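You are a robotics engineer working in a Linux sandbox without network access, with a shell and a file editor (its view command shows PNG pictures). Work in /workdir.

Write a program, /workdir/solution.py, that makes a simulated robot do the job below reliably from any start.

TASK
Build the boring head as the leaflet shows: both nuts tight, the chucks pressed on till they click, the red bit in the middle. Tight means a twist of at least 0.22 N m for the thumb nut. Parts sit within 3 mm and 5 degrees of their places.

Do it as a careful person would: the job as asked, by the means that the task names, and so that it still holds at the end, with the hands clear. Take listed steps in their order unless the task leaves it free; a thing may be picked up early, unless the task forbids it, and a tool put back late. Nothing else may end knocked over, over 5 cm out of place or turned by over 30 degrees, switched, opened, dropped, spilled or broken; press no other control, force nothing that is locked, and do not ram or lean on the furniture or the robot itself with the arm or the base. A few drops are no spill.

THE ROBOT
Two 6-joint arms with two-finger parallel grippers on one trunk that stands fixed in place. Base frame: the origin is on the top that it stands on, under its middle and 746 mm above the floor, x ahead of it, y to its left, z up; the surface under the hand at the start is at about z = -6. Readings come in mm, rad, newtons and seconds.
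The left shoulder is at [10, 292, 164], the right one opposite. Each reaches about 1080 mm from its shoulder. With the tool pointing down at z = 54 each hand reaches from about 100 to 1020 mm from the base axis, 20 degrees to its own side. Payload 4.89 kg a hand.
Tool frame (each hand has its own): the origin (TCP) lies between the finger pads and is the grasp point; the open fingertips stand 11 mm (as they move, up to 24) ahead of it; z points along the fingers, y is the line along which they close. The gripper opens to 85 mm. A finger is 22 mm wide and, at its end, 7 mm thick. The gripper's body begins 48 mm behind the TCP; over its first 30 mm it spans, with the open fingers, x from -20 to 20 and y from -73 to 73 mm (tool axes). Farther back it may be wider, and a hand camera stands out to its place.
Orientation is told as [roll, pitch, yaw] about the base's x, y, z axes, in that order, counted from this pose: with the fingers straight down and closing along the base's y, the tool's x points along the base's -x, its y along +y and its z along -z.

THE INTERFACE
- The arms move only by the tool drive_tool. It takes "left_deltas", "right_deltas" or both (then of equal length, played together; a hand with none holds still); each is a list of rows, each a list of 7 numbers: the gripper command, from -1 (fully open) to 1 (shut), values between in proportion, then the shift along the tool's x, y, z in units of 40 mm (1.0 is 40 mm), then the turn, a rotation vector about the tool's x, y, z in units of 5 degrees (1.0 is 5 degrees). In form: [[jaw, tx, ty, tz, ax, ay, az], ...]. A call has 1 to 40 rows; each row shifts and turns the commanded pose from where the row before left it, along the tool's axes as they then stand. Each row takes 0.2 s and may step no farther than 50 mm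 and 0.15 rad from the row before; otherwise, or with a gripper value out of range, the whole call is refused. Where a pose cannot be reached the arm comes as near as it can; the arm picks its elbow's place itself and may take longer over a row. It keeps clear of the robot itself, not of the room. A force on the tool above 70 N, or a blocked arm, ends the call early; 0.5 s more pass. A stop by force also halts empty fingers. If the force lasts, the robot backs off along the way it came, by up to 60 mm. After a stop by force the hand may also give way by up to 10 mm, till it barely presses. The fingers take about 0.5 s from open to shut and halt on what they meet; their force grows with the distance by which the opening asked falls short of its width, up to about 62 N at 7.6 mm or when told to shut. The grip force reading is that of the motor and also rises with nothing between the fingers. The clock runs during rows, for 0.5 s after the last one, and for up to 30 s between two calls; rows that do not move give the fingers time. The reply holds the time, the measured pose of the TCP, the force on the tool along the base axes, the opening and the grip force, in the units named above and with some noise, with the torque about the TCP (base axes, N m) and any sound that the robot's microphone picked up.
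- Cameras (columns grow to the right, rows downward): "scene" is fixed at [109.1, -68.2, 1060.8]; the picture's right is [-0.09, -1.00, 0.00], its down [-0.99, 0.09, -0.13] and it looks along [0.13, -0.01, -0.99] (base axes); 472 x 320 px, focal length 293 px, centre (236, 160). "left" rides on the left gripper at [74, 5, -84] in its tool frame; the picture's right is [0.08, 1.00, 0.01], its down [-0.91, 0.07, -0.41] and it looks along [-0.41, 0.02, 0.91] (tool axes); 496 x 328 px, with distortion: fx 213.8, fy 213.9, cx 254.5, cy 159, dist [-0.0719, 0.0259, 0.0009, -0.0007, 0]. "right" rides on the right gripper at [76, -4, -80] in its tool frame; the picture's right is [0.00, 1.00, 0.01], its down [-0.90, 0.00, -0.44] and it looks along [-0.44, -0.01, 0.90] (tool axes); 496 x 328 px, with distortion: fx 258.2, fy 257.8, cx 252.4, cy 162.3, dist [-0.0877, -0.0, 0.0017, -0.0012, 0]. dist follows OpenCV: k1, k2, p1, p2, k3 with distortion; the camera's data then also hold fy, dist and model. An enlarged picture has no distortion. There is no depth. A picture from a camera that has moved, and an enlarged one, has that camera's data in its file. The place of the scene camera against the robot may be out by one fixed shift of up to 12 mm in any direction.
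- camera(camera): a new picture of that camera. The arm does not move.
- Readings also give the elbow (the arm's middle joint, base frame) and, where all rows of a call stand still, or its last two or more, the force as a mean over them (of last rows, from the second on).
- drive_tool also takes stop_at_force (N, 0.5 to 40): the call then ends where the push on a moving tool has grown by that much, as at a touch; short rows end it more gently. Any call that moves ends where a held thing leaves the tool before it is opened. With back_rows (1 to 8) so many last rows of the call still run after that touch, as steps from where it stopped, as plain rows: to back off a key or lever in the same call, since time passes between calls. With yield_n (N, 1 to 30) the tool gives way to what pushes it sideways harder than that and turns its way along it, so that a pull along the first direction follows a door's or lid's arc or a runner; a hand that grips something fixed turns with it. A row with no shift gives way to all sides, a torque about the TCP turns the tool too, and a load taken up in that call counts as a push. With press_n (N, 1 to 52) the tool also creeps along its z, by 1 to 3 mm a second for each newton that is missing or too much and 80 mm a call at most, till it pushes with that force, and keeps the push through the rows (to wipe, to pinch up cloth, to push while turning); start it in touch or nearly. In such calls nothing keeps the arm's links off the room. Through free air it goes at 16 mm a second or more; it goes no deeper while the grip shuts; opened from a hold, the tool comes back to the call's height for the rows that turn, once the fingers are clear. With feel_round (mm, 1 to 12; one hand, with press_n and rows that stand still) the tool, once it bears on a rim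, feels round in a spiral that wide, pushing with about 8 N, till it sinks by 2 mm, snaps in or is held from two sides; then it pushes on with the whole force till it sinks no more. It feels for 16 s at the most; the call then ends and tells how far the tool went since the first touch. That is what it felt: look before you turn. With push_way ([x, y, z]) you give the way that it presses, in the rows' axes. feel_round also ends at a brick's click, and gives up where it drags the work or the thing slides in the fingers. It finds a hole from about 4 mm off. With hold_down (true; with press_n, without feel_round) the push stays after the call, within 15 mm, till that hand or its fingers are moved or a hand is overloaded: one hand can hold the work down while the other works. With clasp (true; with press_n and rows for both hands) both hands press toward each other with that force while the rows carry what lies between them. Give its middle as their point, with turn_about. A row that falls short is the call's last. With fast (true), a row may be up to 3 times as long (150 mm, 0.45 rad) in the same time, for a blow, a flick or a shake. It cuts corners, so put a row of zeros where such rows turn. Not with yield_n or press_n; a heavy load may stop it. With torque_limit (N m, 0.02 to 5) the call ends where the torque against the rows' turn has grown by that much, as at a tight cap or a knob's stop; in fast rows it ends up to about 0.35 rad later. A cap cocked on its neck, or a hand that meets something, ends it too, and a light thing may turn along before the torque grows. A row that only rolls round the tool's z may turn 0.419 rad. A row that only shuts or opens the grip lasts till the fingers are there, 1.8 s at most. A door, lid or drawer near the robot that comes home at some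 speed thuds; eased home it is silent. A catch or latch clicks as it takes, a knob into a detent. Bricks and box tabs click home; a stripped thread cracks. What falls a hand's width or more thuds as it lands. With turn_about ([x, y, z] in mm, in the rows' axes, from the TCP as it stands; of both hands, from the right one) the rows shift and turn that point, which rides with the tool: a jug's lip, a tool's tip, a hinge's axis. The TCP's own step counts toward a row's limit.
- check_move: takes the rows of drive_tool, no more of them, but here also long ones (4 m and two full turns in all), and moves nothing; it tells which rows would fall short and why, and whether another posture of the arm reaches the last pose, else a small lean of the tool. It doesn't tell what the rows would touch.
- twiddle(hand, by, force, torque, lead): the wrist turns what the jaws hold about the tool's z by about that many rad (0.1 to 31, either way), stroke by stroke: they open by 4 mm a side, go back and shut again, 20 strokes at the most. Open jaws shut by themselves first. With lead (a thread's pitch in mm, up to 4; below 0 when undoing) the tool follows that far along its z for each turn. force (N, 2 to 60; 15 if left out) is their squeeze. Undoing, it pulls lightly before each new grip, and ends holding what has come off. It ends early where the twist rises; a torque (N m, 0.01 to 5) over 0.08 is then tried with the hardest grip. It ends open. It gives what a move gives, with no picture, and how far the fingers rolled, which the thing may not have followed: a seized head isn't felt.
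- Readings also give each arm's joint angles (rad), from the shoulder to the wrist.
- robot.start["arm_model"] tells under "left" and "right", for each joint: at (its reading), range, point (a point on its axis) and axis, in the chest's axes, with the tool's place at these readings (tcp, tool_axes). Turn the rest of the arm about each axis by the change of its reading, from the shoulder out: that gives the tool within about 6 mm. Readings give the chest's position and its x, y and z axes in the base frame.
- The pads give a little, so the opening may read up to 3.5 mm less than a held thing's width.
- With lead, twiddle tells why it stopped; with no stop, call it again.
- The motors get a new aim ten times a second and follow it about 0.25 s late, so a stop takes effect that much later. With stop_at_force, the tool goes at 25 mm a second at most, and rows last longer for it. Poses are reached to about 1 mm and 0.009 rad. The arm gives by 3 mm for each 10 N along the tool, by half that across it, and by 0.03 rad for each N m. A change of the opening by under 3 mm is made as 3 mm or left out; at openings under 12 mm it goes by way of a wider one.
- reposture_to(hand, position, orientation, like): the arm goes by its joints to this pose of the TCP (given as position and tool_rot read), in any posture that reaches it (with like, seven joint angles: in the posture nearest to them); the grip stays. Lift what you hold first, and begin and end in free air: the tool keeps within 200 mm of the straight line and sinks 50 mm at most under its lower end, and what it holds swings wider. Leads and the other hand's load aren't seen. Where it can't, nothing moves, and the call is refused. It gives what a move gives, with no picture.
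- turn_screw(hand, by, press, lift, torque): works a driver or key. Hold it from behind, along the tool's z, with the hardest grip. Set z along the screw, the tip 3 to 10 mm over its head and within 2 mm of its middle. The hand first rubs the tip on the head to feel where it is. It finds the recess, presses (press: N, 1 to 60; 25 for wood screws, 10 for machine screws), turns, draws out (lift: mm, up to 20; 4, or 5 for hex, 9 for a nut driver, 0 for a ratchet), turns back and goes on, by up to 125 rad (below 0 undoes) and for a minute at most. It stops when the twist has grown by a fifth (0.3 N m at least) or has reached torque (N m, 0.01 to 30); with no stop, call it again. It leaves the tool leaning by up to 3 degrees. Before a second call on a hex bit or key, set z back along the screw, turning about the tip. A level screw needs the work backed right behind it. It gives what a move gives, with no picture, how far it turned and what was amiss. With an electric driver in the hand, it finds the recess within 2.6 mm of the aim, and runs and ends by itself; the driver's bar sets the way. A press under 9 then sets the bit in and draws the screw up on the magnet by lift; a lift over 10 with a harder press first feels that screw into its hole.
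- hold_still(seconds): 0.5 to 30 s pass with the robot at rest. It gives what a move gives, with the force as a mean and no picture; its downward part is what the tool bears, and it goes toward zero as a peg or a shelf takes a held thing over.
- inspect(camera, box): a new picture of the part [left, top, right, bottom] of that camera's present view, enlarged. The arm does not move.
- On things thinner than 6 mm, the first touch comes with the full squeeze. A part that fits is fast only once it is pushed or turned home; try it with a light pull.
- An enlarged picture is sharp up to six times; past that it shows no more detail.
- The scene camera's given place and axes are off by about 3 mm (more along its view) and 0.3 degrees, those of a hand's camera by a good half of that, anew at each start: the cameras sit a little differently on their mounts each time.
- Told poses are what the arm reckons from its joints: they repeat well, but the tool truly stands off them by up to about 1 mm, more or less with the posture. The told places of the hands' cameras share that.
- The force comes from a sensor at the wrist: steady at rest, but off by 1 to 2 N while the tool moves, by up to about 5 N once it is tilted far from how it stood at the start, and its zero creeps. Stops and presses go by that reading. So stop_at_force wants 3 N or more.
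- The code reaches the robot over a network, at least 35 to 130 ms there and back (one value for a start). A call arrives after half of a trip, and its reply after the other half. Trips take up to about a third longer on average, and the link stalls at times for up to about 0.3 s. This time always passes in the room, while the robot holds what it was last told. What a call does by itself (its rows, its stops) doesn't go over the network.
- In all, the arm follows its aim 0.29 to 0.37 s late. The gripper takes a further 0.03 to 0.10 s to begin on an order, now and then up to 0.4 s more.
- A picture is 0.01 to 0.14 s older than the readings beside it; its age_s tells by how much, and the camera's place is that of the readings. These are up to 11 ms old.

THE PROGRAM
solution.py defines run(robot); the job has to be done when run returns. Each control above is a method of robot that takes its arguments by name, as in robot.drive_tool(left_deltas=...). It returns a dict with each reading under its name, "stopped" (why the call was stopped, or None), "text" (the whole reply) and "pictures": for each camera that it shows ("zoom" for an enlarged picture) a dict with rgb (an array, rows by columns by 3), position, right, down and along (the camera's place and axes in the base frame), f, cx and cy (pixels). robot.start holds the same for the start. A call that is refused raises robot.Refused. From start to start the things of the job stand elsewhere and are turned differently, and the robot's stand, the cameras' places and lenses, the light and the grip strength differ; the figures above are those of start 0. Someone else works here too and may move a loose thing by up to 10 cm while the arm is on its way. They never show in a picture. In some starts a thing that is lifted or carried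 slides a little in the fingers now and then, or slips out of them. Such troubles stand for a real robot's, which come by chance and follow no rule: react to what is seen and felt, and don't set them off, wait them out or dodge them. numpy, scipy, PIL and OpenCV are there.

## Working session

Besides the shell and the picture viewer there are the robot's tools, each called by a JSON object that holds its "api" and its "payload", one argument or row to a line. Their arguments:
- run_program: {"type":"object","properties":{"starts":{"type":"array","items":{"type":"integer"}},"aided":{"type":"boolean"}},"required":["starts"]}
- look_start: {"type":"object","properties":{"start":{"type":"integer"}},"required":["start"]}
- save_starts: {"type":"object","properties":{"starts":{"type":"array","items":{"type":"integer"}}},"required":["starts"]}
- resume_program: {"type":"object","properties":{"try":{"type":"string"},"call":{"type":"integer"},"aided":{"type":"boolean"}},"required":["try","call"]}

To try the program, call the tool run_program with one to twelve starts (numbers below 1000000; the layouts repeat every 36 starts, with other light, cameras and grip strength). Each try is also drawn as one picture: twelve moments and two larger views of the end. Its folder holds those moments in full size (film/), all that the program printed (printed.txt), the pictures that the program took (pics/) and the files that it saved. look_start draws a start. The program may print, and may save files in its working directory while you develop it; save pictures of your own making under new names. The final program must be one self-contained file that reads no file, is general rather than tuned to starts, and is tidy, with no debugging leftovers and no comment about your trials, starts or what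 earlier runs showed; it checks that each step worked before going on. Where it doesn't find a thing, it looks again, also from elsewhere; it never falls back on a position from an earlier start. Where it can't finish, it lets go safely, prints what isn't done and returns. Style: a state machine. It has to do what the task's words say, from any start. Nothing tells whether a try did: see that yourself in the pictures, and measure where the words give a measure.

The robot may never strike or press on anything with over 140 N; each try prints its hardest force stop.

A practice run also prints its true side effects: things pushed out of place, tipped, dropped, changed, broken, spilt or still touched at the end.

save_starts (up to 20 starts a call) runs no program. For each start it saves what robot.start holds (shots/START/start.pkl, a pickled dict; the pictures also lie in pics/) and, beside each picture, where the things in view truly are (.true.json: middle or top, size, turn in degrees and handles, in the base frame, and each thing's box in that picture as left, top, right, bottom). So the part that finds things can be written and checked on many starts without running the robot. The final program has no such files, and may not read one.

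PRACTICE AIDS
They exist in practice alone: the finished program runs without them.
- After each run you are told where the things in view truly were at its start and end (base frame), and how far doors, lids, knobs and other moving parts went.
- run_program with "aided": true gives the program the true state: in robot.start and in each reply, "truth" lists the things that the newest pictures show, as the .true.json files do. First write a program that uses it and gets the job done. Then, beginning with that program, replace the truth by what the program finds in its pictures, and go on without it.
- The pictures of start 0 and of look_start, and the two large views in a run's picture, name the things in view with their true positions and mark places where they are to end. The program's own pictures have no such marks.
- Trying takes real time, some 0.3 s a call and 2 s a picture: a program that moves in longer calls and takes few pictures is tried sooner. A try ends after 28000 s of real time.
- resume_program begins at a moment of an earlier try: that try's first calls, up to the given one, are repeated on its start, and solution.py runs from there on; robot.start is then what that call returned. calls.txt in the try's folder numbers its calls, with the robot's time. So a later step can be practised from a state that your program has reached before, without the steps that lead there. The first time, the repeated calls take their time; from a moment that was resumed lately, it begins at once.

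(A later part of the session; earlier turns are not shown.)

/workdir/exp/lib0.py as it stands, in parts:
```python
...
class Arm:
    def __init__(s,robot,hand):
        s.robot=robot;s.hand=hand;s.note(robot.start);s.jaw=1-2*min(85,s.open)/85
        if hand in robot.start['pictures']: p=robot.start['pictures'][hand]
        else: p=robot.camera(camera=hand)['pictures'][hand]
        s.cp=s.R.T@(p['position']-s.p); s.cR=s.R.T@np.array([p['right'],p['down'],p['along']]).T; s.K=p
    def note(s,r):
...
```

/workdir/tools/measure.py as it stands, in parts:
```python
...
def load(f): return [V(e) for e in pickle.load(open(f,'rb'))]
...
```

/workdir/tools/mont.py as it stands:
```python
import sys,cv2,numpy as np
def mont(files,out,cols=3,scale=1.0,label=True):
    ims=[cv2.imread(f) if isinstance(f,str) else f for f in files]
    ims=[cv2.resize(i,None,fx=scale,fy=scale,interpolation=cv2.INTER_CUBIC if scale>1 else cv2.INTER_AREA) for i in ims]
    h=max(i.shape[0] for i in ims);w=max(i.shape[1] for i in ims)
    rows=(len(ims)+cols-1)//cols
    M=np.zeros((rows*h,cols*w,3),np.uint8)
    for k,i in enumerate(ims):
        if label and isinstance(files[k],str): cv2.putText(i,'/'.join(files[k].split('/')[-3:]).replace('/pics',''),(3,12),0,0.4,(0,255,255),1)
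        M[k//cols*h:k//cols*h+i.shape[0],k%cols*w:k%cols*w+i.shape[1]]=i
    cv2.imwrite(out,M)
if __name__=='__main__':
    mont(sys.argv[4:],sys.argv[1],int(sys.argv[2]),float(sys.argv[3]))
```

View /workdir/out/a.png

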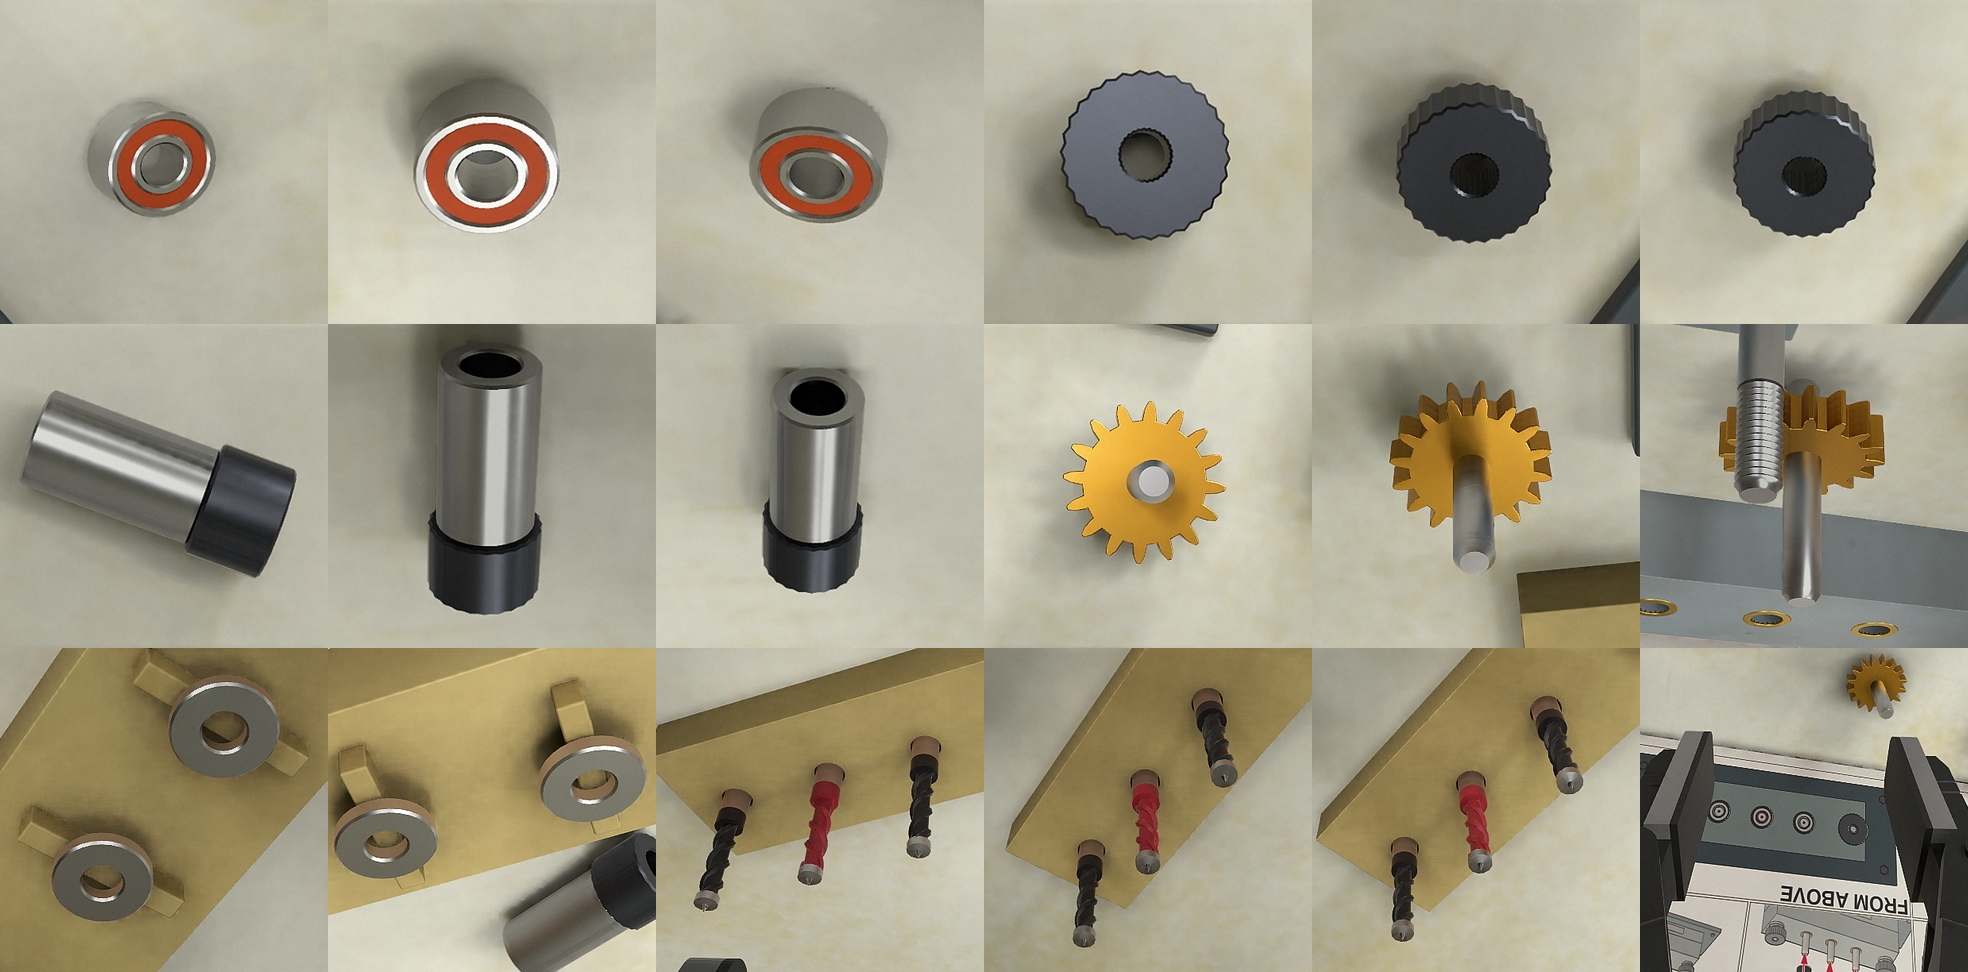

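```bash
cd /workdir; cat > src/00_head.py <<'E'
"""Builds the three-spindle boring head.

The hand cameras find each part by fitting its model to the edges in their pictures.
A state machine then fetches the parts in the leaflet's order, seats each by touch and
checks it before it goes on. Lengths are in mm, angles in rad and forces in N.
"""

from enum import Enum, auto
from functools import lru_cache
from itertools import islice, product
from typing import NamedTuple

import cv2
import numpy as np
from numpy.linalg import norm


E
cat > src/10_geometry.py <<'E'
# ---------------------------------------------------------------- geometry

X, Y, Z = np.eye(3)
DEG = np.pi / 180
TEETH = 16
TOOTH = 2 * np.pi / TEETH


def unit(v):
    v = np.asarray(v, float)
    return v / np.maximum(norm(v, axis=-1, keepdims=True), 1e-9)


def turn(axis, angle=1.0):
    return cv2.Rodrigues(np.asarray(axis, float) * angle)[0]


def rotvec(R):
    return cv2.Rodrigues(R)[0].ravel()


def cross(a, b):
    return np.array([a[1] * b[2] - a[2] * b[1], a[2] * b[0] - a[0] * b[2], a[0] * b[1] - a[1] * b[0]])


def angle_between(a, b):
    return float(np.arctan2(norm(cross(a, b)), a @ b))


def swing(a, b):
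    """The least rotation that takes direction a to direction b."""
    return turn(unit(cross(a, b)), angle_between(a, b))


def wrap(a, period=2 * np.pi):
    return (a + period / 2) % period - period / 2


def heading(v):
    return float(np.arctan2(v[1], v[0]))


def ramp(value, low, high):
    return np.clip((value - low) / (high - low), 0, 1)


def circle(radius, z=0.0, count=8):
    t = np.arange(count) * 2 * np.pi / count
    return np.c_[radius * np.cos(t), radius * np.sin(t), np.full(count, z)]


def attitude(yaw, tilt=0.0):
    return turn(Z, yaw) @ turn(Y, tilt)


def tool_axes(yaw, pitch=0.0, roll=0.0):
    """Fingers down, leant sideways by roll, about the closing line by pitch, then turned by yaw."""
    return attitude(yaw, pitch) @ turn(X, roll) @ np.diag([-1.0, 1.0, -1.0])


class Pose:
    def __init__(self, p=(0, 0, 0), R=np.eye(3)):
        self.p, self.R = np.array(p, float), np.array(R, float)

    def __mul__(self, other):
        return Pose(self.p + self.R @ other.p, self.R @ other.R)

    def inv(self):
        return Pose(-self.R.T @ self.p, self.R.T)

    def out(self, points):
        return np.asarray(points, float) @ self.R.T + self.p

    def into(self, points):
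        return (np.asarray(points, float) - self.p) @ self.R

    def shifted(self, d):
        return Pose(self.p + d, self.R)

    def steps_to(self, goal, shift, twist):
        """Poses along the straight way to the goal, no farther apart than shift and twist."""
        d, r = goal.p - self.p, rotvec(goal.R @ self.R.T)
        count = int(max(norm(d) / shift, norm(r) / twist)) + 1
        return [Pose(self.p + d * k / count, turn(r, k / count) @ self.R) for k in range(1, count + 1)]

    @property
    def z(self):
        return self.R[:, 2]

    @property
    def tilt(self):
        return angle_between(self.z, Z)

    @property
    def yaw(self):
        return heading(self.R[:, 0])


def dotted(lines):
    """Rows of point and tangent along straight lines."""
    rows = [np.zeros((0, 6))]
    for start, end in np.array(lines, float):
        length = norm(end - start)
        count = int(min(length / 1.5, 16 + length / 15))
        if count:
            points = start + np.outer((np.arange(count) + 0.5) / count, end - start)
            rows.append(np.hstack([points, np.broadcast_to((end - start) / length, points.shape)]))
    return np.vstack(rows)


class Solid(NamedTuple):
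    """An upright box (half sizes a, b), tube or gear (radius a); without height, a line on a face."""
    form: str
    a: float
    b: float
    z0: float
    z1: float
    x: float = 0.0
    y: float = 0.0

    @property
    def middle(self):
        return np.array([self.x, self.y, (self.z0 + self.z1) / 2])

    @property
    def half(self):
        return np.array([self.a, self.b, (self.z1 - self.z0) / 2])

    def distance(self, points):
        x, y, z = np.abs(points - self.middle).T
        across = [x - self.a, y - self.b] if self.form == "box" else [np.hypot(x, y) - self.a]
        gaps = np.array(across + [z - self.half[2]])
        return norm(np.maximum(gaps, 0), axis=0) + np.minimum(gaps.max(0), 0)

    def hides(self, points, eye, grow):
        o, d = points - self.middle, eye - points + 1e-9
        half = self.half * ([0.85, 0.85, 1] if self.form == "gear" else 1) + grow
        near, far = (-o - half * np.sign(d)) / d, (-o + half * np.sign(d)) / d
        if self.form != "box":
            a, b = (d[:, :2] ** 2).sum(1), (o[:, :2] * d[:, :2]).sum(1)
            root = np.sqrt(np.maximum(b * b - a * ((o[:, :2] ** 2).sum(1) - half[0] ** 2), 0))
            near[:, :2], far[:, :2] = ((-b - root) / a)[:, None], ((-b + root) / a)[:, None]
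        return np.maximum(near.max(1), 0) < np.minimum(far.min(1), 1)

    @lru_cache(None)
    def creases(self):
        """Rows of point and tangent along the sharp edges."""
        centre, levels = np.array([self.x, self.y, 0.0]), {self.z0, self.z1}
        if self.form == "tube":
            radial = circle(1, count=int(np.clip(4 * self.a, 12, 48)))
            return np.vstack([np.c_[centre + self.a * radial + Z * z, np.cross(Z, radial)] for z in levels])
        if self.form == "gear":
            flanks = product(np.arange(TEETH) * TOOTH, (-1, 1), levels)
            return dotted([(turn(Z, t + side * 0.11) @ [0.78 * self.a, 0, z], turn(Z, t + side * 0.035) @ [self.a, 0, z])
                           for t, side, z in flanks])
        corners = centre + self.half * [[-1, -1, 0], [1, -1, 0], [1, 1, 0], [-1, 1, 0]]
        return dotted([(corners[k] + Z * z, corners[k - 1] + Z * z) for k in range(4) for z in levels]
                      + [(c + Z * self.z0, c + Z * self.z1) for c in corners])

    def outline(self, eye):
        """The sharp edges and, of a tube, the two sides as the eye sees them."""
        rows, centre = self.creases(), np.array([self.x, self.y, 0.0])
        away = norm((eye - centre)[:2])
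        if self.form == "gear":
            return rows[(rows[:, 2] > self.middle[2]) == (eye[2] > self.middle[2])]
        if self.form == "tube" and self.z1 > self.z0 and away > 1.2 * self.a:
            sides = [centre + turn(Z, heading(eye - centre) + s * np.arccos(self.a / away))[:, 0] * self.a for s in (-1, 1)]
            return np.vstack([rows, dotted([(c + Z * self.z0, c + Z * self.z1) for c in sides])])
        return rows

    def surface(self, step):
        """Points all over the faces."""
        ticks = [np.linspace(-1, 1, int(2 * h / step) + 2) for h in self.half]
        points = np.stack(np.meshgrid(*ticks), -1).reshape(-1, 3)
        points = points[np.abs(points).max(1) == 1]
        if self.form != "box":
            points[:, :2] = unit(points[:, :2]) * np.abs(points[:, :2]).max(1, keepdims=True)
        return self.middle + points * self.half


def box(length, width, z0, z1=None, x=0.0, y=0.0):
    return Solid("box", length / 2, width / 2, z0, z0 if z1 is None else z1, x, y)


def tube(diameter, z0, z1=None, x=0.0, y=0.0):
    return Solid("tube", diameter / 2, diameter / 2, z0, z0 if z1 is None else z1, x, y)


@lru_cache(1024)
def bounds(solids):
    """The middle and the half sizes of a box around the solids."""
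    low = np.min([s.middle - s.half for s in solids], axis=0)
    high = np.max([s.middle + s.half for s in solids], axis=0)
    return (low + high) / 2, (high - low) / 2


class Body:
    """Solids at a pose."""

    def __init__(self, pose, solids, scale=1.0):
        self.pose, self.solids, self.scale = pose, tuple(solids), scale
        self.filled = [s for s in solids if s.z1 > s.z0]

    def out(self, points):
        return self.pose.out(np.asarray(points) * self.scale)

    def into(self, points):
        return self.pose.into(points) / self.scale

    @property
    def middle(self):
        return self.out(bounds(self.solids)[0])

    @property
    def radius(self):
        return norm(bounds(self.solids)[1]) * self.scale

    @property
    def height(self):
        return max(s.z1 for s in self.solids) * self.scale

    def surface(self, step):
        return self.out(np.vstack([s.surface(step) for s in self.filled]))

    def distance(self, points, limit=30.0):
        """How far each point lies from the body; all beyond the limit count as far away."""
        local, (middle, half) = self.into(points), bounds(self.solids)
        near = (np.abs(local - middle) - half).max(1) * self.scale < limit
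        result = np.full(len(local), 999.0)
        if near.any():
            result[near] = np.min([s.distance(local[near]) for s in self.filled], axis=0) * self.scale
        return result

    def hides(self, points, eye, grow=-0.25):
        """Which of the points the body hides from the eye."""
        rays, toward = points - eye, self.middle - eye
        share = np.clip(rays @ toward / (rays ** 2).sum(1), 0, 1)
        hidden = norm(toward - rays * share[:, None], axis=1) < self.radius + 2 * abs(grow)
        if hidden.any():
            local, local_eye = self.into(points[hidden]), self.into(eye)
            hidden[hidden] = np.any([s.hides(local, local_eye, grow) for s in self.filled], axis=0)
        return hidden


E
cat > src/20_models.py <<'E'
# ---------------------------------------------------------------- the things of the job

SPINDLES_AT, STUDS_AT = (-40, 0, 40), (-88, 88)
BITS_AT, RIBS_AT = (-90, -50, -10), (40, 85)


class Kind:
    """A sort of thing at its nominal size, with its foot at the origin and its axis along z.

    paint is the colour that it shows at the mark's points, and patch the size of that colour
    as seen from above. rests are the tilts at which it can lie, the handiest first.
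    period is the turn about its axis after which it looks the same, 0 for a round thing.
    """

    def __init__(self, name, solids, paint, mark, patch, rests=(0,), period=0.0):
        self.name, self.solids, self.paint, self.patch, self.period = name, tuple(solids), paint, patch, period
        self.mark, self.rests = np.array(mark, float), np.array(rests) * DEG
        self.large = patch[0] > 60


def bit_kind(name, paint):
    solids = [tube(10, 0, 24), tube(10, 24, 30), tube(7.4, 30, 62), tube(7.8, 62, 66), tube(2, 66, 70)]
    return Kind(name, solids, paint, [Z * z for z in range(28, 56, 4)], (14, 14), (0, 91))


def wood_kind(name, details):
    mark = [(x, y, 20) for x in (-100, -30, 20, 100) for y in (-24, 24)]
    return Kind(name, [box(220, 60, 0, 20)] + details, "wood", mark, (220, 60), period=2 * np.pi)


HOUSING = Kind("housing",
               [box(260, 90, 0, 6), box(200, 56, 6, 30)] + [tube(26.8, 30, x=x) for x in SPINDLES_AT]
               + [tube(8, 30, 79, x) for x in STUDS_AT] + [tube(6, 80, x=x) for x in STUDS_AT],
               "dark", [(x, y, 6) for x in (-110, -40, 40, 110) for y in (-38, 38)], (260, 90), period=np.pi)
COVER = Kind("cover",
             [box(200, 56, 0, 30)] + [tube(d, 30, x=x) for x in SPINDLES_AT for d in (10.9, 16.6)]
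             + [tube(8.7, 30, x=x) for x in STUDS_AT],
             "yellow", np.vstack([circle(6.9, 30, 4) + X * x for x in SPINDLES_AT]), (97, 16), period=np.pi)
RACK = wood_kind("rack", [box(6, 40, 20, 27, x) for x in RIBS_AT] + [tube(10.6, 20, x=x) for x in BITS_AT])
STAND = wood_kind("stand", [tube(10.6, 20, x=x) for x in (-75, 0, 75)])
LEAFLET = Kind("leaflet",
               [box(300, 420, -1, 0, -150), box(63.4, 183, 0, None, -45.5, 99.5), box(39.5, 141, 0, None, -45.5, 99.5)]
               + [tube(14.5, 0, None, -45.5, 99.5 + 0.705 * y) for y in SPINDLES_AT],
               "dark", [(x, y, 0) for x in (-20, -71) for y in (20, 70, 129, 179)], (183, 45), (60,), 2 * np.pi)
BEARING = Kind("bearing", [tube(26, 0, 12)] + [tube(d, z) for d in (10.4, 13.8, 22.4) for z in (0, 12)],
               "red", circle(9, 12), (22, 22), (0, 90))
SPINDLE = Kind("spindle",
               [tube(10, 1.5, 11.4), Solid("gear", 22.2, 22.2, 11.4, 19.4), tube(10, 19.4, 61.5), tube(7, 0), tube(7, 63)],
               "yellow", circle(13, 15.4), (36, 36), (0, 37, 113), TOOTH)
WASHER = Kind("washer", [tube(22, 0, 4), tube(8.9, 0), tube(8.9, 4)], "edgy", circle(11, 4), (24, 24), (0, 20, 37))
NUT = Kind("nut", [tube(16, 0, 6), tube(29.3, 6, 16), tube(8.7, 0), tube(8.7, 16)],
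           "dark", circle(9, 12), (27, 27), (0, 90, 180))
CHUCK = Kind("chuck", [tube(21, 0, 14), tube(18, 14, 46), tube(10.4, 0), tube(10.4, 46)],
             "dark", circle(8, 7), (18, 18), (0, 93, 180))
RED_BIT, BLACK_BIT = bit_kind("red bit", "red"), bit_kind("black bit", "dark")


class Thing(Body):
    """A thing of some kind where it is believed to be; score tells how well the pictures bore that out."""

    def __init__(self, kind, pose, scale):
        super().__init__(pose, kind.solids, scale)
        self.kind, self.score = kind, 0.0

    def at(self, pose):
        return Thing(self.kind, pose, self.scale)

    def resting(self, point):
        """Turned as it is, with its mark over the point and its lowest edge at the point's height."""
        shift = point - self.out(self.kind.mark.mean(0))
        shift[2] = point[2] - min(self.out(s.creases()[:, :3])[:, 2].min() for s in self.solids)
        return self.at(self.pose.shifted(shift))


E
cat > src/25_robot.py <<'E'
# ---------------------------------------------------------------- the robot's shape

UPPER_ARM, FOREARM, WRIST_ASIDE, WRIST_LINK, TOOL_LENGTH = 425.0, 392.0, 133.9, 100.0, 242.0
JOINT_LOW = np.array([-2.85, -1.55, 0.25, -1.05, 0.3, -2.95])
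JOINT_HIGH = np.array([2.85, 1.85, 2.74, 4.65, 2.8, 2.95])
WIDE_OPEN = 85.0
TRUNK = [Body(Pose(), [tube(110, 0, 20), tube(96, 20, 80), box(180, 62, 76, 130, -21)]),
         Body(Pose([10, 0, 120], turn(Y, -20 * DEG)), [box(60, 44, 0, 700)]),
         *(Body(Pose([60, y, 0]), [box(190, 190, -12, 1), tube(150, 0, 100), tube(124, 100, 240)]) for y in (-420, 420))]


def fingertip(opening):
    """How far the fingertips stand ahead of the TCP."""
    return float(np.interp(opening, [0, 10, 25, 40, 55, 70, 85], [23.8, 24, 23.8, 22.3, 19.9, 16, 10.7]))


def finger_solids(opening):
    """The fingers in the tool's frame: the four solids of their ends first, then links and palm."""
    tip, inner, outer = fingertip(opening), opening / 2, 63 + opening / 8.5
    pieces = [(22, inner, inner + 7, tip - 6, tip), (22, inner, inner + 13, tip - 38, tip - 6),
              (38, inner + 2, inner + 34, tip - 62, tip - 38), (40, inner + 2, outer, -85, tip - 62)]
    return [box(width, y1 - y0, z0, z1, 0, side * (y0 + y1) / 2)
            for width, y0, y1, z0, z1 in pieces for side in (-1, 1)] + [box(40, 80, -85, -48)]


def link_body(start, end, radius):
    return Body(Pose(start, swing(Z, end - start)), [tube(2 * radius, 0, round(norm(end - start)))])


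class Linkage:
    """The kinematics of the arm on one side: 1 is left, -1 is right."""

    def __init__(self, side):
        self.side, self.shoulder = side, np.array([60.0, 420.0 * side, 164.0])

    def plane(self, q1):
        """The level directions along the arm and toward the side on which its wrist sits."""
        c, s = np.cos(q1), np.sin(q1)
        return np.array([c, -self.side * s, 0]), np.array([-s, -self.side * c, 0])

    def chain(self, q):
        ahead, aside = self.plane(q[0])
        upper, fore, link = (ahead * np.sin(a) + Z * np.cos(a) for a in np.cumsum([q[1], q[2], np.pi / 2 - q[3]]))
        elbow = self.shoulder + UPPER_ARM * upper
        return aside, elbow, elbow + FOREARM * fore, link

    def pose(self, q):
        aside, _, wrist, link = self.chain(q)
        z = self.side * cross(link, aside) * np.sin(q[4]) + aside * np.cos(q[4])
        x = turn(z, -self.side * q[5]) @ -link
        return Pose(wrist + WRIST_ASIDE * aside + WRIST_LINK * link + TOOL_LENGTH * z, np.c_[x, cross(z, x), z])

    def links(self, q):
        """Start, end and radius of each link, from the shoulder out."""
        aside, elbow, wrist, link = self.chain(q)
        second = wrist + WRIST_ASIDE * aside
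        return [(self.shoulder, self.shoulder + 212 * aside, 64), (self.shoulder + 138 * aside, elbow + 138 * aside, 58),
                (elbow - 50 * aside, elbow + 212 * aside, 64), (elbow, wrist, 48),
                (wrist - 60 * aside, second, 42), (second - 60 * link, second + WRIST_LINK * link, 42)]

    def joints(self, pose):
        """The joint angles for a pose of the tool, or None where it is out of reach."""
        d = pose.p - TOOL_LENGTH * pose.z - self.shoulder
        if norm(d[:2]) < WRIST_ASIDE + 40:
            return None
        q1 = wrap(-self.side * heading(d) - np.arcsin(WRIST_ASIDE / norm(d[:2])))
        ahead, aside = self.plane(q1)
        link = self.side * unit(cross(aside, pose.z))
        out, up = (d - WRIST_LINK * link) @ ahead, (d - WRIST_LINK * link)[2]
        q3 = np.arccos(np.clip((out ** 2 + up ** 2 - UPPER_ARM ** 2 - FOREARM ** 2) / (2 * UPPER_ARM * FOREARM), -1, 1))
        q2 = np.arctan2(out, up) - np.arctan2(FOREARM * np.sin(q3), UPPER_ARM + FOREARM * np.cos(q3))
        q4 = q2 + q3 + np.arctan2(link[2], link @ ahead)
        q6 = -self.side * np.arctan2(link @ pose.R[:, 1], -link @ pose.R[:, 0])
        q = np.array([q1, q2, q3, q4, angle_between(pose.z, aside), q6])
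        return q if np.all((JOINT_LOW < q) & (q < JOINT_HIGH)) else None


E
cat > src/30_vision.py <<'E'
# ---------------------------------------------------------------- seeing

FAINT_EDGE = 0.2
MOUNT_SLACK = (2.0, 2.0, 0.5, 0.004, 0.004, 0.004)


def slack(shift=(8, 8, 1), twist=(0, 0, 10), scale=0.0):
    """How far a fit may be expected to shift (mm), turn (degrees) and scale a thing."""
    return np.r_[shift, np.array(twist) * DEG, scale]


def sample(image, pixels, mode=cv2.INTER_LINEAR):
    """The image's values at a two-dimensional array of pixels."""
    return cv2.remap(image, np.clip(pixels, -9, 9999).astype(np.float32), None, mode)


class View:
    """An enlarged picture of a hand camera; blockers are the robot's parts as they then stood."""

    def __init__(self, picture, arm, blockers):
        self.arm, self.tool_axes, self.blockers = arm, arm.pose.R, blockers
        self.told = Pose(picture["position"], np.c_[picture["right"], picture["down"], picture["along"]])
        self.f, self.centre = picture["f"], np.array([picture["cx"], picture["cy"]]) - 0.5
        self.rgb = np.asarray(picture["rgb"], np.float32) + 10
        self.size = np.array(self.rgb.shape[1::-1])
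        self.maps = {}

    @property
    def camera(self):
        shift, twist = self.arm.mount.reshape(2, 3) @ self.tool_axes.T
        return Pose(self.told.p + shift + self.arm.offset, turn(twist) @ self.told.R)

    def project(self, points):
        local = self.camera.into(points)
        return local[..., :2] / np.maximum(local[..., 2:], 1) * self.f + self.centre

    def pixels_per_mm(self, point):
        return self.f / max(self.camera.into(point)[2], 30)

    def shows(self, points, bodies=()):
        """Which points lie in the picture with nothing known before them."""
        pixels, eye = self.project(points), self.camera.p
        shown = np.all((pixels > 2) & (pixels < self.size - 3), axis=1)
        for body, grow in [(b, -0.25) for b in bodies] + [(b, 0.7) for b in self.blockers]:
            if shown.any():
                shown[shown] = ~body.hides(points[shown], eye, grow)
        return shown

    def edge_map(self, blur):
        """Per pixel, the contrast's direction as a doubled angle, and its strength."""
        blur = 0.8 * 1.5 ** round(np.log(max(blur / 0.8, 1)) / np.log(1.5))
        if blur not in self.maps:
            gy, gx = np.gradient(cv2.GaussianBlur(np.sqrt(self.rgb), (0, 0), blur) * float(np.hypot(blur, 1)), axis=(0, 1))
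            self.maps[blur] = np.dstack([m.sum(2) for m in (gx * gx - gy * gy, 2 * gx * gy, gx * gx + gy * gy)])
        return self.maps[blur]

    def paint_map(self, paint):
        """Per pixel, how well its colour, taken against that of the light table top, suits the paint."""
        if paint not in self.maps:
            tone = np.log(cv2.GaussianBlur(self.rgb, (0, 0), 0.8))
            some = tone[::4, ::4].reshape(-1, 3)
            tone -= np.median(some[some.min(1) >= np.percentile(some.min(1), 70)], axis=0)
            red, yellow = tone[..., 0] - tone[..., 1], tone[..., 1] - tone[..., 2]
            self.maps.update(red=ramp(red - 0.6 * np.maximum(yellow, 0), 0.06, 0.3),
                             yellow=ramp(yellow - np.maximum(red - 0.3, 0), 0.1, 0.6),
                             wood=ramp(red + yellow, 0.12, 0.35),
                             dark=ramp(-tone.mean(2) - red - yellow, 0.2, 0.8),
                             edgy=ramp(np.sqrt(self.edge_map(0.8)[..., 2]), FAINT_EDGE, 3 * FAINT_EDGE))
        return self.maps[paint]

    def outline(self, thing, others=()):
        """The points of a thing's edges that should show, and the edges' normals in the picture."""
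        eye = thing.into(self.camera.p)
        rows = np.vstack([solid.outline(eye) for solid in thing.solids])
        rows = rows[np.abs((unit(rows[:, :3] - eye) * rows[:, 3:]).sum(1)) < 0.985]
        rows = rows[self.shows(thing.out(rows[:, :3]), [thing, *others])]
        points = thing.out(rows[:, :3])
        along = unit(self.project(thing.out(rows[:, :3] + 0.01 * rows[:, 3:])) - self.project(points))
        return points, np.c_[-along[:, 1], along[:, 0]]

    def contrast(self, pixels, normals, blur):
        """For a row of pixels per normal: the contrast along it, and how much that is like an edge."""
        a, b, whole = np.moveaxis(sample(self.edge_map(blur), pixels, cv2.INTER_CUBIC), -1, 0)
        nx, ny = normals.T[..., None]
        along = (nx * nx - ny * ny) * a + 2 * nx * ny * b
        return np.sqrt(np.maximum(along, 0)), np.clip(along / (np.abs(whole) + FAINT_EDGE ** 2), -1, 1)

    def edges_near(self, points, normals, reach):
        """Along each normal: how many pixels away edges lie, and how clear they are."""
        step = max(0.5, reach / 16)
        ticks = np.arange(-17, 18) * step
        contrast, clear = self.contrast(self.project(points)[:, None] + ticks[:, None] * normals[:, None], normals, step)
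        before, here, after = contrast[:, :-2], contrast[:, 1:-1], contrast[:, 2:]
        peak = (here > before) & (here >= after)
        offsets = ticks[1:-1] + peak * step * (before - after) / np.minimum(2 * (before - 2 * here + after), -1e-6)
        return offsets, peak * np.maximum(clear[:, 1:-1], 0)

    def leverage(self, thing, points, normals, axes):
        """How the edges move in the picture with the thing's pose and scale and with the camera's mount."""
        camera = self.camera
        local = camera.into(points)
        slope = np.c_[normals, -(normals * local[:, :2]).sum(1) / local[:, 2]] * (self.f / local[:, 2:]) @ camera.R.T
        lever = points - thing.middle
        return np.c_[slope @ axes, np.cross(lever, slope) @ axes, (slope * (points - thing.pose.p)).sum(1),
                     -slope @ self.tool_axes, np.cross(slope, points - camera.p) @ self.tool_axes]


def views_of(body, views):
    """The views in whose frame some of the body may lie."""
    return [v for v in views if np.all(np.abs(v.project(body.middle) - v.size / 2)
                                       < v.size / 2 + 0.8 * body.radius * v.pixels_per_mm(body.middle))]


def fit(thing, views, freedom, reaches, others=(), axes=np.eye(3), arm=None):
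    """Moves a thing till its edges lie on those of the pictures, looking as far as each reach in turn.

    With an arm given, the mount of that arm's camera is corrected as well.
    """
    freedom = np.r_[freedom, MOUNT_SLACK if arm else np.zeros(6)]
    moved, views = np.zeros(13), views_of(thing, views)
    for reach in reaches:
        terms = []
        for view in views:
            points, normals = view.outline(thing, others)
            if len(points):
                zoom, each = view.pixels_per_mm(thing.middle), np.ones(len(points))
                terms.append((view.leverage(thing, points, normals, axes) * freedom,
                              *view.edges_near(points, normals, reach * zoom), zoom * each))
        if not terms:
            break
        leverage, offsets, clear, zoom = (np.concatenate(column) for column in zip(*terms))
        step = np.zeros(13)
        for spread in np.geomspace(reach / 2, reach / 6, 10):
            miss = (offsets - (leverage @ step)[:, None]) / np.maximum(spread * zoom, 0.8)[:, None]
            weights = clear * np.exp(-0.5 * miss ** 2)
            total = weights.sum(1) + 1e-9
            trust = total / (total + 0.3) / ((0.8 * zoom) ** 2 + 2)
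            step = np.linalg.solve(leverage.T @ (leverage * trust[:, None]) + np.eye(13),
                                   leverage.T @ (trust * (weights * offsets).sum(1) / total) - moved)
        moved += step
        step *= freedom
        twist, middle = turn(axes @ step[3:6]), thing.middle
        thing.pose = Pose(middle + axes @ step[:3] + twist @ (thing.pose.p - middle), twist @ thing.pose.R)
        thing.scale *= 1 + step[6]
        if arm:
            arm.mount = arm.mount + step[7:]
    thing.score = likeness(thing, views, others)
    return thing


def painted(thing, views, others=()):
    """How well the pictures show the thing's paint at its mark, from 0 to 1."""
    mark = thing.out(thing.kind.mark)
    values = [value for v in views
              for value in sample(v.paint_map(thing.kind.paint), v.project(mark)[None])[0][v.shows(mark, others)]]
    return float(np.mean(values)) if values else 0.5


def likeness(thing, views, others=()):
    """The share of a thing's edges that the pictures show in place, lowered where its colour is missing."""
    found, count = 0.0, 0
    for view in views:
        points, normals = view.outline(thing, others)
        if len(points):
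            offsets, clear = view.edges_near(points, normals, 0)
            tolerance = np.hypot(0.45 * view.pixels_per_mm(thing.middle), 1.0)
            found += (clear * np.exp(-0.5 * (offsets / tolerance) ** 2)).max(1).sum()
            count += len(points)
    return found / (count + 15) * (0.5 + 0.5 * ramp(painted(thing, views, others), 0.05, 0.4))


def sweep(things, views, reach):
    """Shifts each of some guesses at one place over the table to where its edges suit the pictures best."""
    ticks = np.linspace(-reach, reach, 15)
    shifts = np.array(list(product(ticks, ticks, [0])))
    for thing in things:
        total, count = np.zeros(len(shifts)), 15
        for view in views:
            points, normals = (rows[::2] for rows in view.outline(thing))
            if len(points):
                mark = thing.out(thing.kind.mark.mean(0))
                pixels = view.project(points)[:, None] + (view.project(mark + shifts) - view.project(mark))
                total += view.contrast(pixels, normals, reach / 14 * view.pixels_per_mm(mark))[1].sum(0)
                count += len(points)
        thing.pose, thing.score = thing.pose.shifted(shifts[total.argmax()]), total.max() / count
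    return sorted(things, key=lambda thing: -thing.score)


class Chart:
    """The views laid out over the table top and over the large things that stand on it."""

    CELL = 3.0

    def __init__(self, views, scene):
        xs, ys = np.arange(-90, 760, self.CELL), np.arange(-690, 690, self.CELL)
        self.points = np.stack(np.meshgrid(xs, ys, [0.0]), -1)[:, :, 0]
        flat = self.points.reshape(-1, 3)
        flat[:, 2] = scene.ground(flat) + 12
        self.layers = [(v, v.project(self.points), v.shows(flat, scene.large).reshape(self.points.shape[:2])) for v in views]
        self.seen = sum(shown.astype(np.float32) for _, _, shown in self.layers)

    def patches(self, kind, scale):
        """Places and headings at which the kind's colour stands out, the clearest first."""
        paint = sum(sample(v.paint_map(kind.paint), pixels) * shown for v, pixels, shown in self.layers)
        paint = paint / np.maximum(self.seen, 1)
        half = np.array(kind.patch) * scale / self.CELL / 2
        ticks = np.arange(-int(norm(half + 4)), int(norm(half + 4)) + 1)
        cells = np.stack(np.meshgrid(ticks, ticks), -1)
        yaws = np.arange(0, 180, 4 if kind.large else 45) * DEG
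        responses = []
        for yaw in yaws:
            beyond = (np.abs(cells @ turn(Z, yaw)[:2, :2]) - half).max(2)
            inside, around = ramp(beyond, 0.5, -0.5), ramp(beyond, 0, 1) * ramp(beyond, 4, 3)
            responses.append(cv2.filter2D(paint, -1, inside / inside.sum() - around / around.sum()))
        best, turned = np.max(responses, axis=0), np.argmax(responses, axis=0)
        while best.max() > 0.06:
            row, column = np.unravel_index(best.argmax(), best.shape)
            yield self.points[row, column], yaws[turned[row, column]]
            cv2.circle(best, (int(column), int(row)), int(min(1.6 * half[0], 20)), 0, -1)


E
cat > src/35_scene.py <<'E'
# ---------------------------------------------------------------- what is where

LIKELY, SURE = 0.4, 0.5


class Scene:
    """All that is known of the table and the things on it."""

    def __init__(self):
        self.table, self.scale, self.things = -6.0, 1.0, []

    @property
    def large(self):
        return [t for t in self.things if t.kind.large]

    def of(self, kind):
        return [t for t in self.things if t.kind is kind]

    def besides(self, thing):
        return [t for t in self.things if t is not thing]

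    def ground(self, points):
        """The height of the level face on which a thing would lie at each point."""
        heights = np.full(len(points), self.table)
        for thing in self.large:
            local = thing.into(points)
            for solid in thing.filled:
                if solid.form == "box" and thing.pose.tilt < 0.1:
                    over = np.all(np.abs(local - solid.middle)[:, :2] < solid.half[:2], axis=1)
                    heights[over] = np.maximum(heights[over], thing.out(Z * solid.z1)[2])
        return heights

    def guesses(self, kind, point, yaw):
        """The ways in which a thing of the kind may lie with its mark near the point."""
        levels = np.unique(self.ground(point + np.vstack([circle(4), circle(9), circle(14)])))
        for level, tilt in product([self.table] if kind.large else levels, kind.rests):
            if kind.large:
                yaws = [yaw + a + b for a in np.arange(np.pi / 2 if tilt else 0, kind.period, np.pi) for b in (-0.06, 0, 0.06)]
            else:
                yaws = np.arange(0, 360, 15) * DEG if tilt else np.unique(np.arange(4) / 4 * kind.period)
            for turned in yaws:
                yield Thing(kind, Pose(R=attitude(turned, tilt)), self.scale).resting(np.r_[point[:2], level])

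    def identify(self, kind, point, yaw, views, freedom):
        """The best reading of what lies near the point as a thing of the kind."""
        guesses = list(self.guesses(kind, point, yaw))
        views = views_of(guesses[0], views)
        if not kind.large:
            views = sorted(views, key=lambda v: -v.shows(point + circle(15), self.large).sum() * v.pixels_per_mm(point))[:3]
        reach, reaches = (24, (14, 8, 5, 3)) if kind.large else (10, (3, 2))
        best = [fit(t, views, freedom, reaches, self.large) for t in sweep(guesses, views, reach)[:3]]
        return max(best, key=lambda thing: thing.score)

    def spot(self, kind, chart, tries, freedom):
        """Readings of the clearest patches of the kind's colour that no known thing accounts for."""
        views, known = [view for view, _, _ in chart.layers], [t for t in self.things if t.score > SURE]
        fresh = ((point, yaw) for point, yaw in chart.patches(kind, self.scale)
                 if not any(t.kind.large == kind.large and t.distance(point[None])[0] < 3 for t in known))
        return [self.identify(kind, point, yaw, views, freedom) for point, yaw in islice(fresh, tries)]


E
cat > tools/env.py <<'E'
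import sys,glob,pickle,time,json
sys.path.insert(0,'/workdir/tools')
from mont import mont
for f in sorted(glob.glob('/workdir/src/[0-8]*.py')): exec(compile(open(f).read(),f,'exec'))
np.set_printoptions(precision=2,suppress=True,linewidth=200)
cv2.setNumThreads(1)
NAMES={'ball bearing':BEARING,'geared spindle':SPINDLE,'thumb nut':NUT,'quick chuck':CHUCK,'gear cover':COVER,'thick washer':WASHER,'red dowel bit':RED_BIT,'black dowel bit':BLACK_BIT}
def draw(v,things,others=(),k=2,block=False):
    im=cv2.resize((v.rgb-10).astype(np.uint8)[:,:,::-1],None,fx=k,fy=k,interpolation=cv2.INTER_CUBIC)
    if block:
        g=np.stack(np.meshgrid(np.arange(4,v.size[0]-4,6),np.arange(4,v.size[1]-4,6)),-1).reshape(-1,2);c=v.camera;d=np.c_[(g-v.centre)/v.f,np.ones(len(g))]@c.R.T;P=c.p+d*(-c.p[2]/d[:,2:])
        for a in g[~v.shows(P)]: cv2.circle(im,tuple((a*k).astype(int)),1,(255,0,255),-1)
    for t in things:
        for a in v.project(v.outline(t,[o for o in others if o is not t])[0]):cv2.circle(im,tuple(np.round((a*k+(k-1)/2)*16).astype(int)),10,(0,255,0),-1,cv2.LINE_AA,4)
    return im
class FA:
    def __init__(s): s.mount=np.zeros(6);s.offset=np.zeros(3)
def views_from(log,names=None):
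    arms={'left':FA(),'right':FA()};vs=[]
    for e in log:
        if names and e['name'] not in names: continue
        p=dict(e['pic'])
        if p['rgb'].ndim<3:p['rgb']=cv2.imdecode(p['rgb'],1)
        a=arms[e['hand']];a.pose=Pose(e['p'],e['R']);sd=1 if e['hand']=='left' else -1;L=Linkage(sd);O=Linkage(-sd)
        b=TRUNK+[Body(a.pose,finger_solids(e['open']))]+[link_body(*l) for l in L.links(np.delete(e['q'],2))[:2]+O.links(O.joints(Pose([380,-sd*520,400],tool_axes(0))))[:2]]
        vs.append(View(p,a,b))
    return vs,arms
def true_thing(t,s):
    R=attitude(t['yaw']*DEG,t['tilt']*DEG);return Thing(NAMES[t['name']],Pose(np.array(t['centre'])-R[:,2]*t['size'][2]/2,R),s)
E
cat > /tmp/a.py <<'E'
exec(open('tools/env.py').read())
E=[]
for f in glob.glob('shots/*/start.pkl'):
    st=pickle.load(open(f,'rb'))
    for h,sd in(('left',1),('right',-1)):
        L=Linkage(sd);q=np.delete(st[h+'_joint angles'],2);P=Pose(st[h+'_position'],tool_axes(*st[h+'_tool_rot'][::-1]));F=L.pose(q);j=L.joints(P)
        E.append([*(F.p-P.p),norm(rotvec(F.R@P.R.T)),np.abs(j-q).max() if j is not None else 9])
print(np.abs(E).max(0))
log=pickle.load(open('runs/005_start36/log.pkl','rb'));E=[]
for e in log:
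    L=Linkage(1 if e['hand']=='left' else -1);q=np.delete(e['q'],2);P=Pose(e['p'],e['R']);F=L.pose(q);j=L.joints(P);E.append([*(F.p-P.p),norm(rotvec(F.R@P.R.T)),np.abs(j-q).max() if j is not None else 0])
print(np.abs(E).max(0))
v5,_=views_from(log)
log,truth=pickle.load(open('runs/011_start9/log.pkl','rb'));vs,arms=views_from(log,['survey','fingers85'])
def br(v): v.rgb=np.sqrt((v.rgb-10)/255)*255+10;return v
mont([draw(br(v),[],k=1,block=True) for v in v5[38:41]+[vs[k] for k in(0,2,4,6,14,16)]],'out/a.png',3)
E
python3 /tmp/a.py
```

```text
[0.77 0.87 1.13 0.   0.  ]
[0.55 0.68 0.77 0.   0.  ]
```

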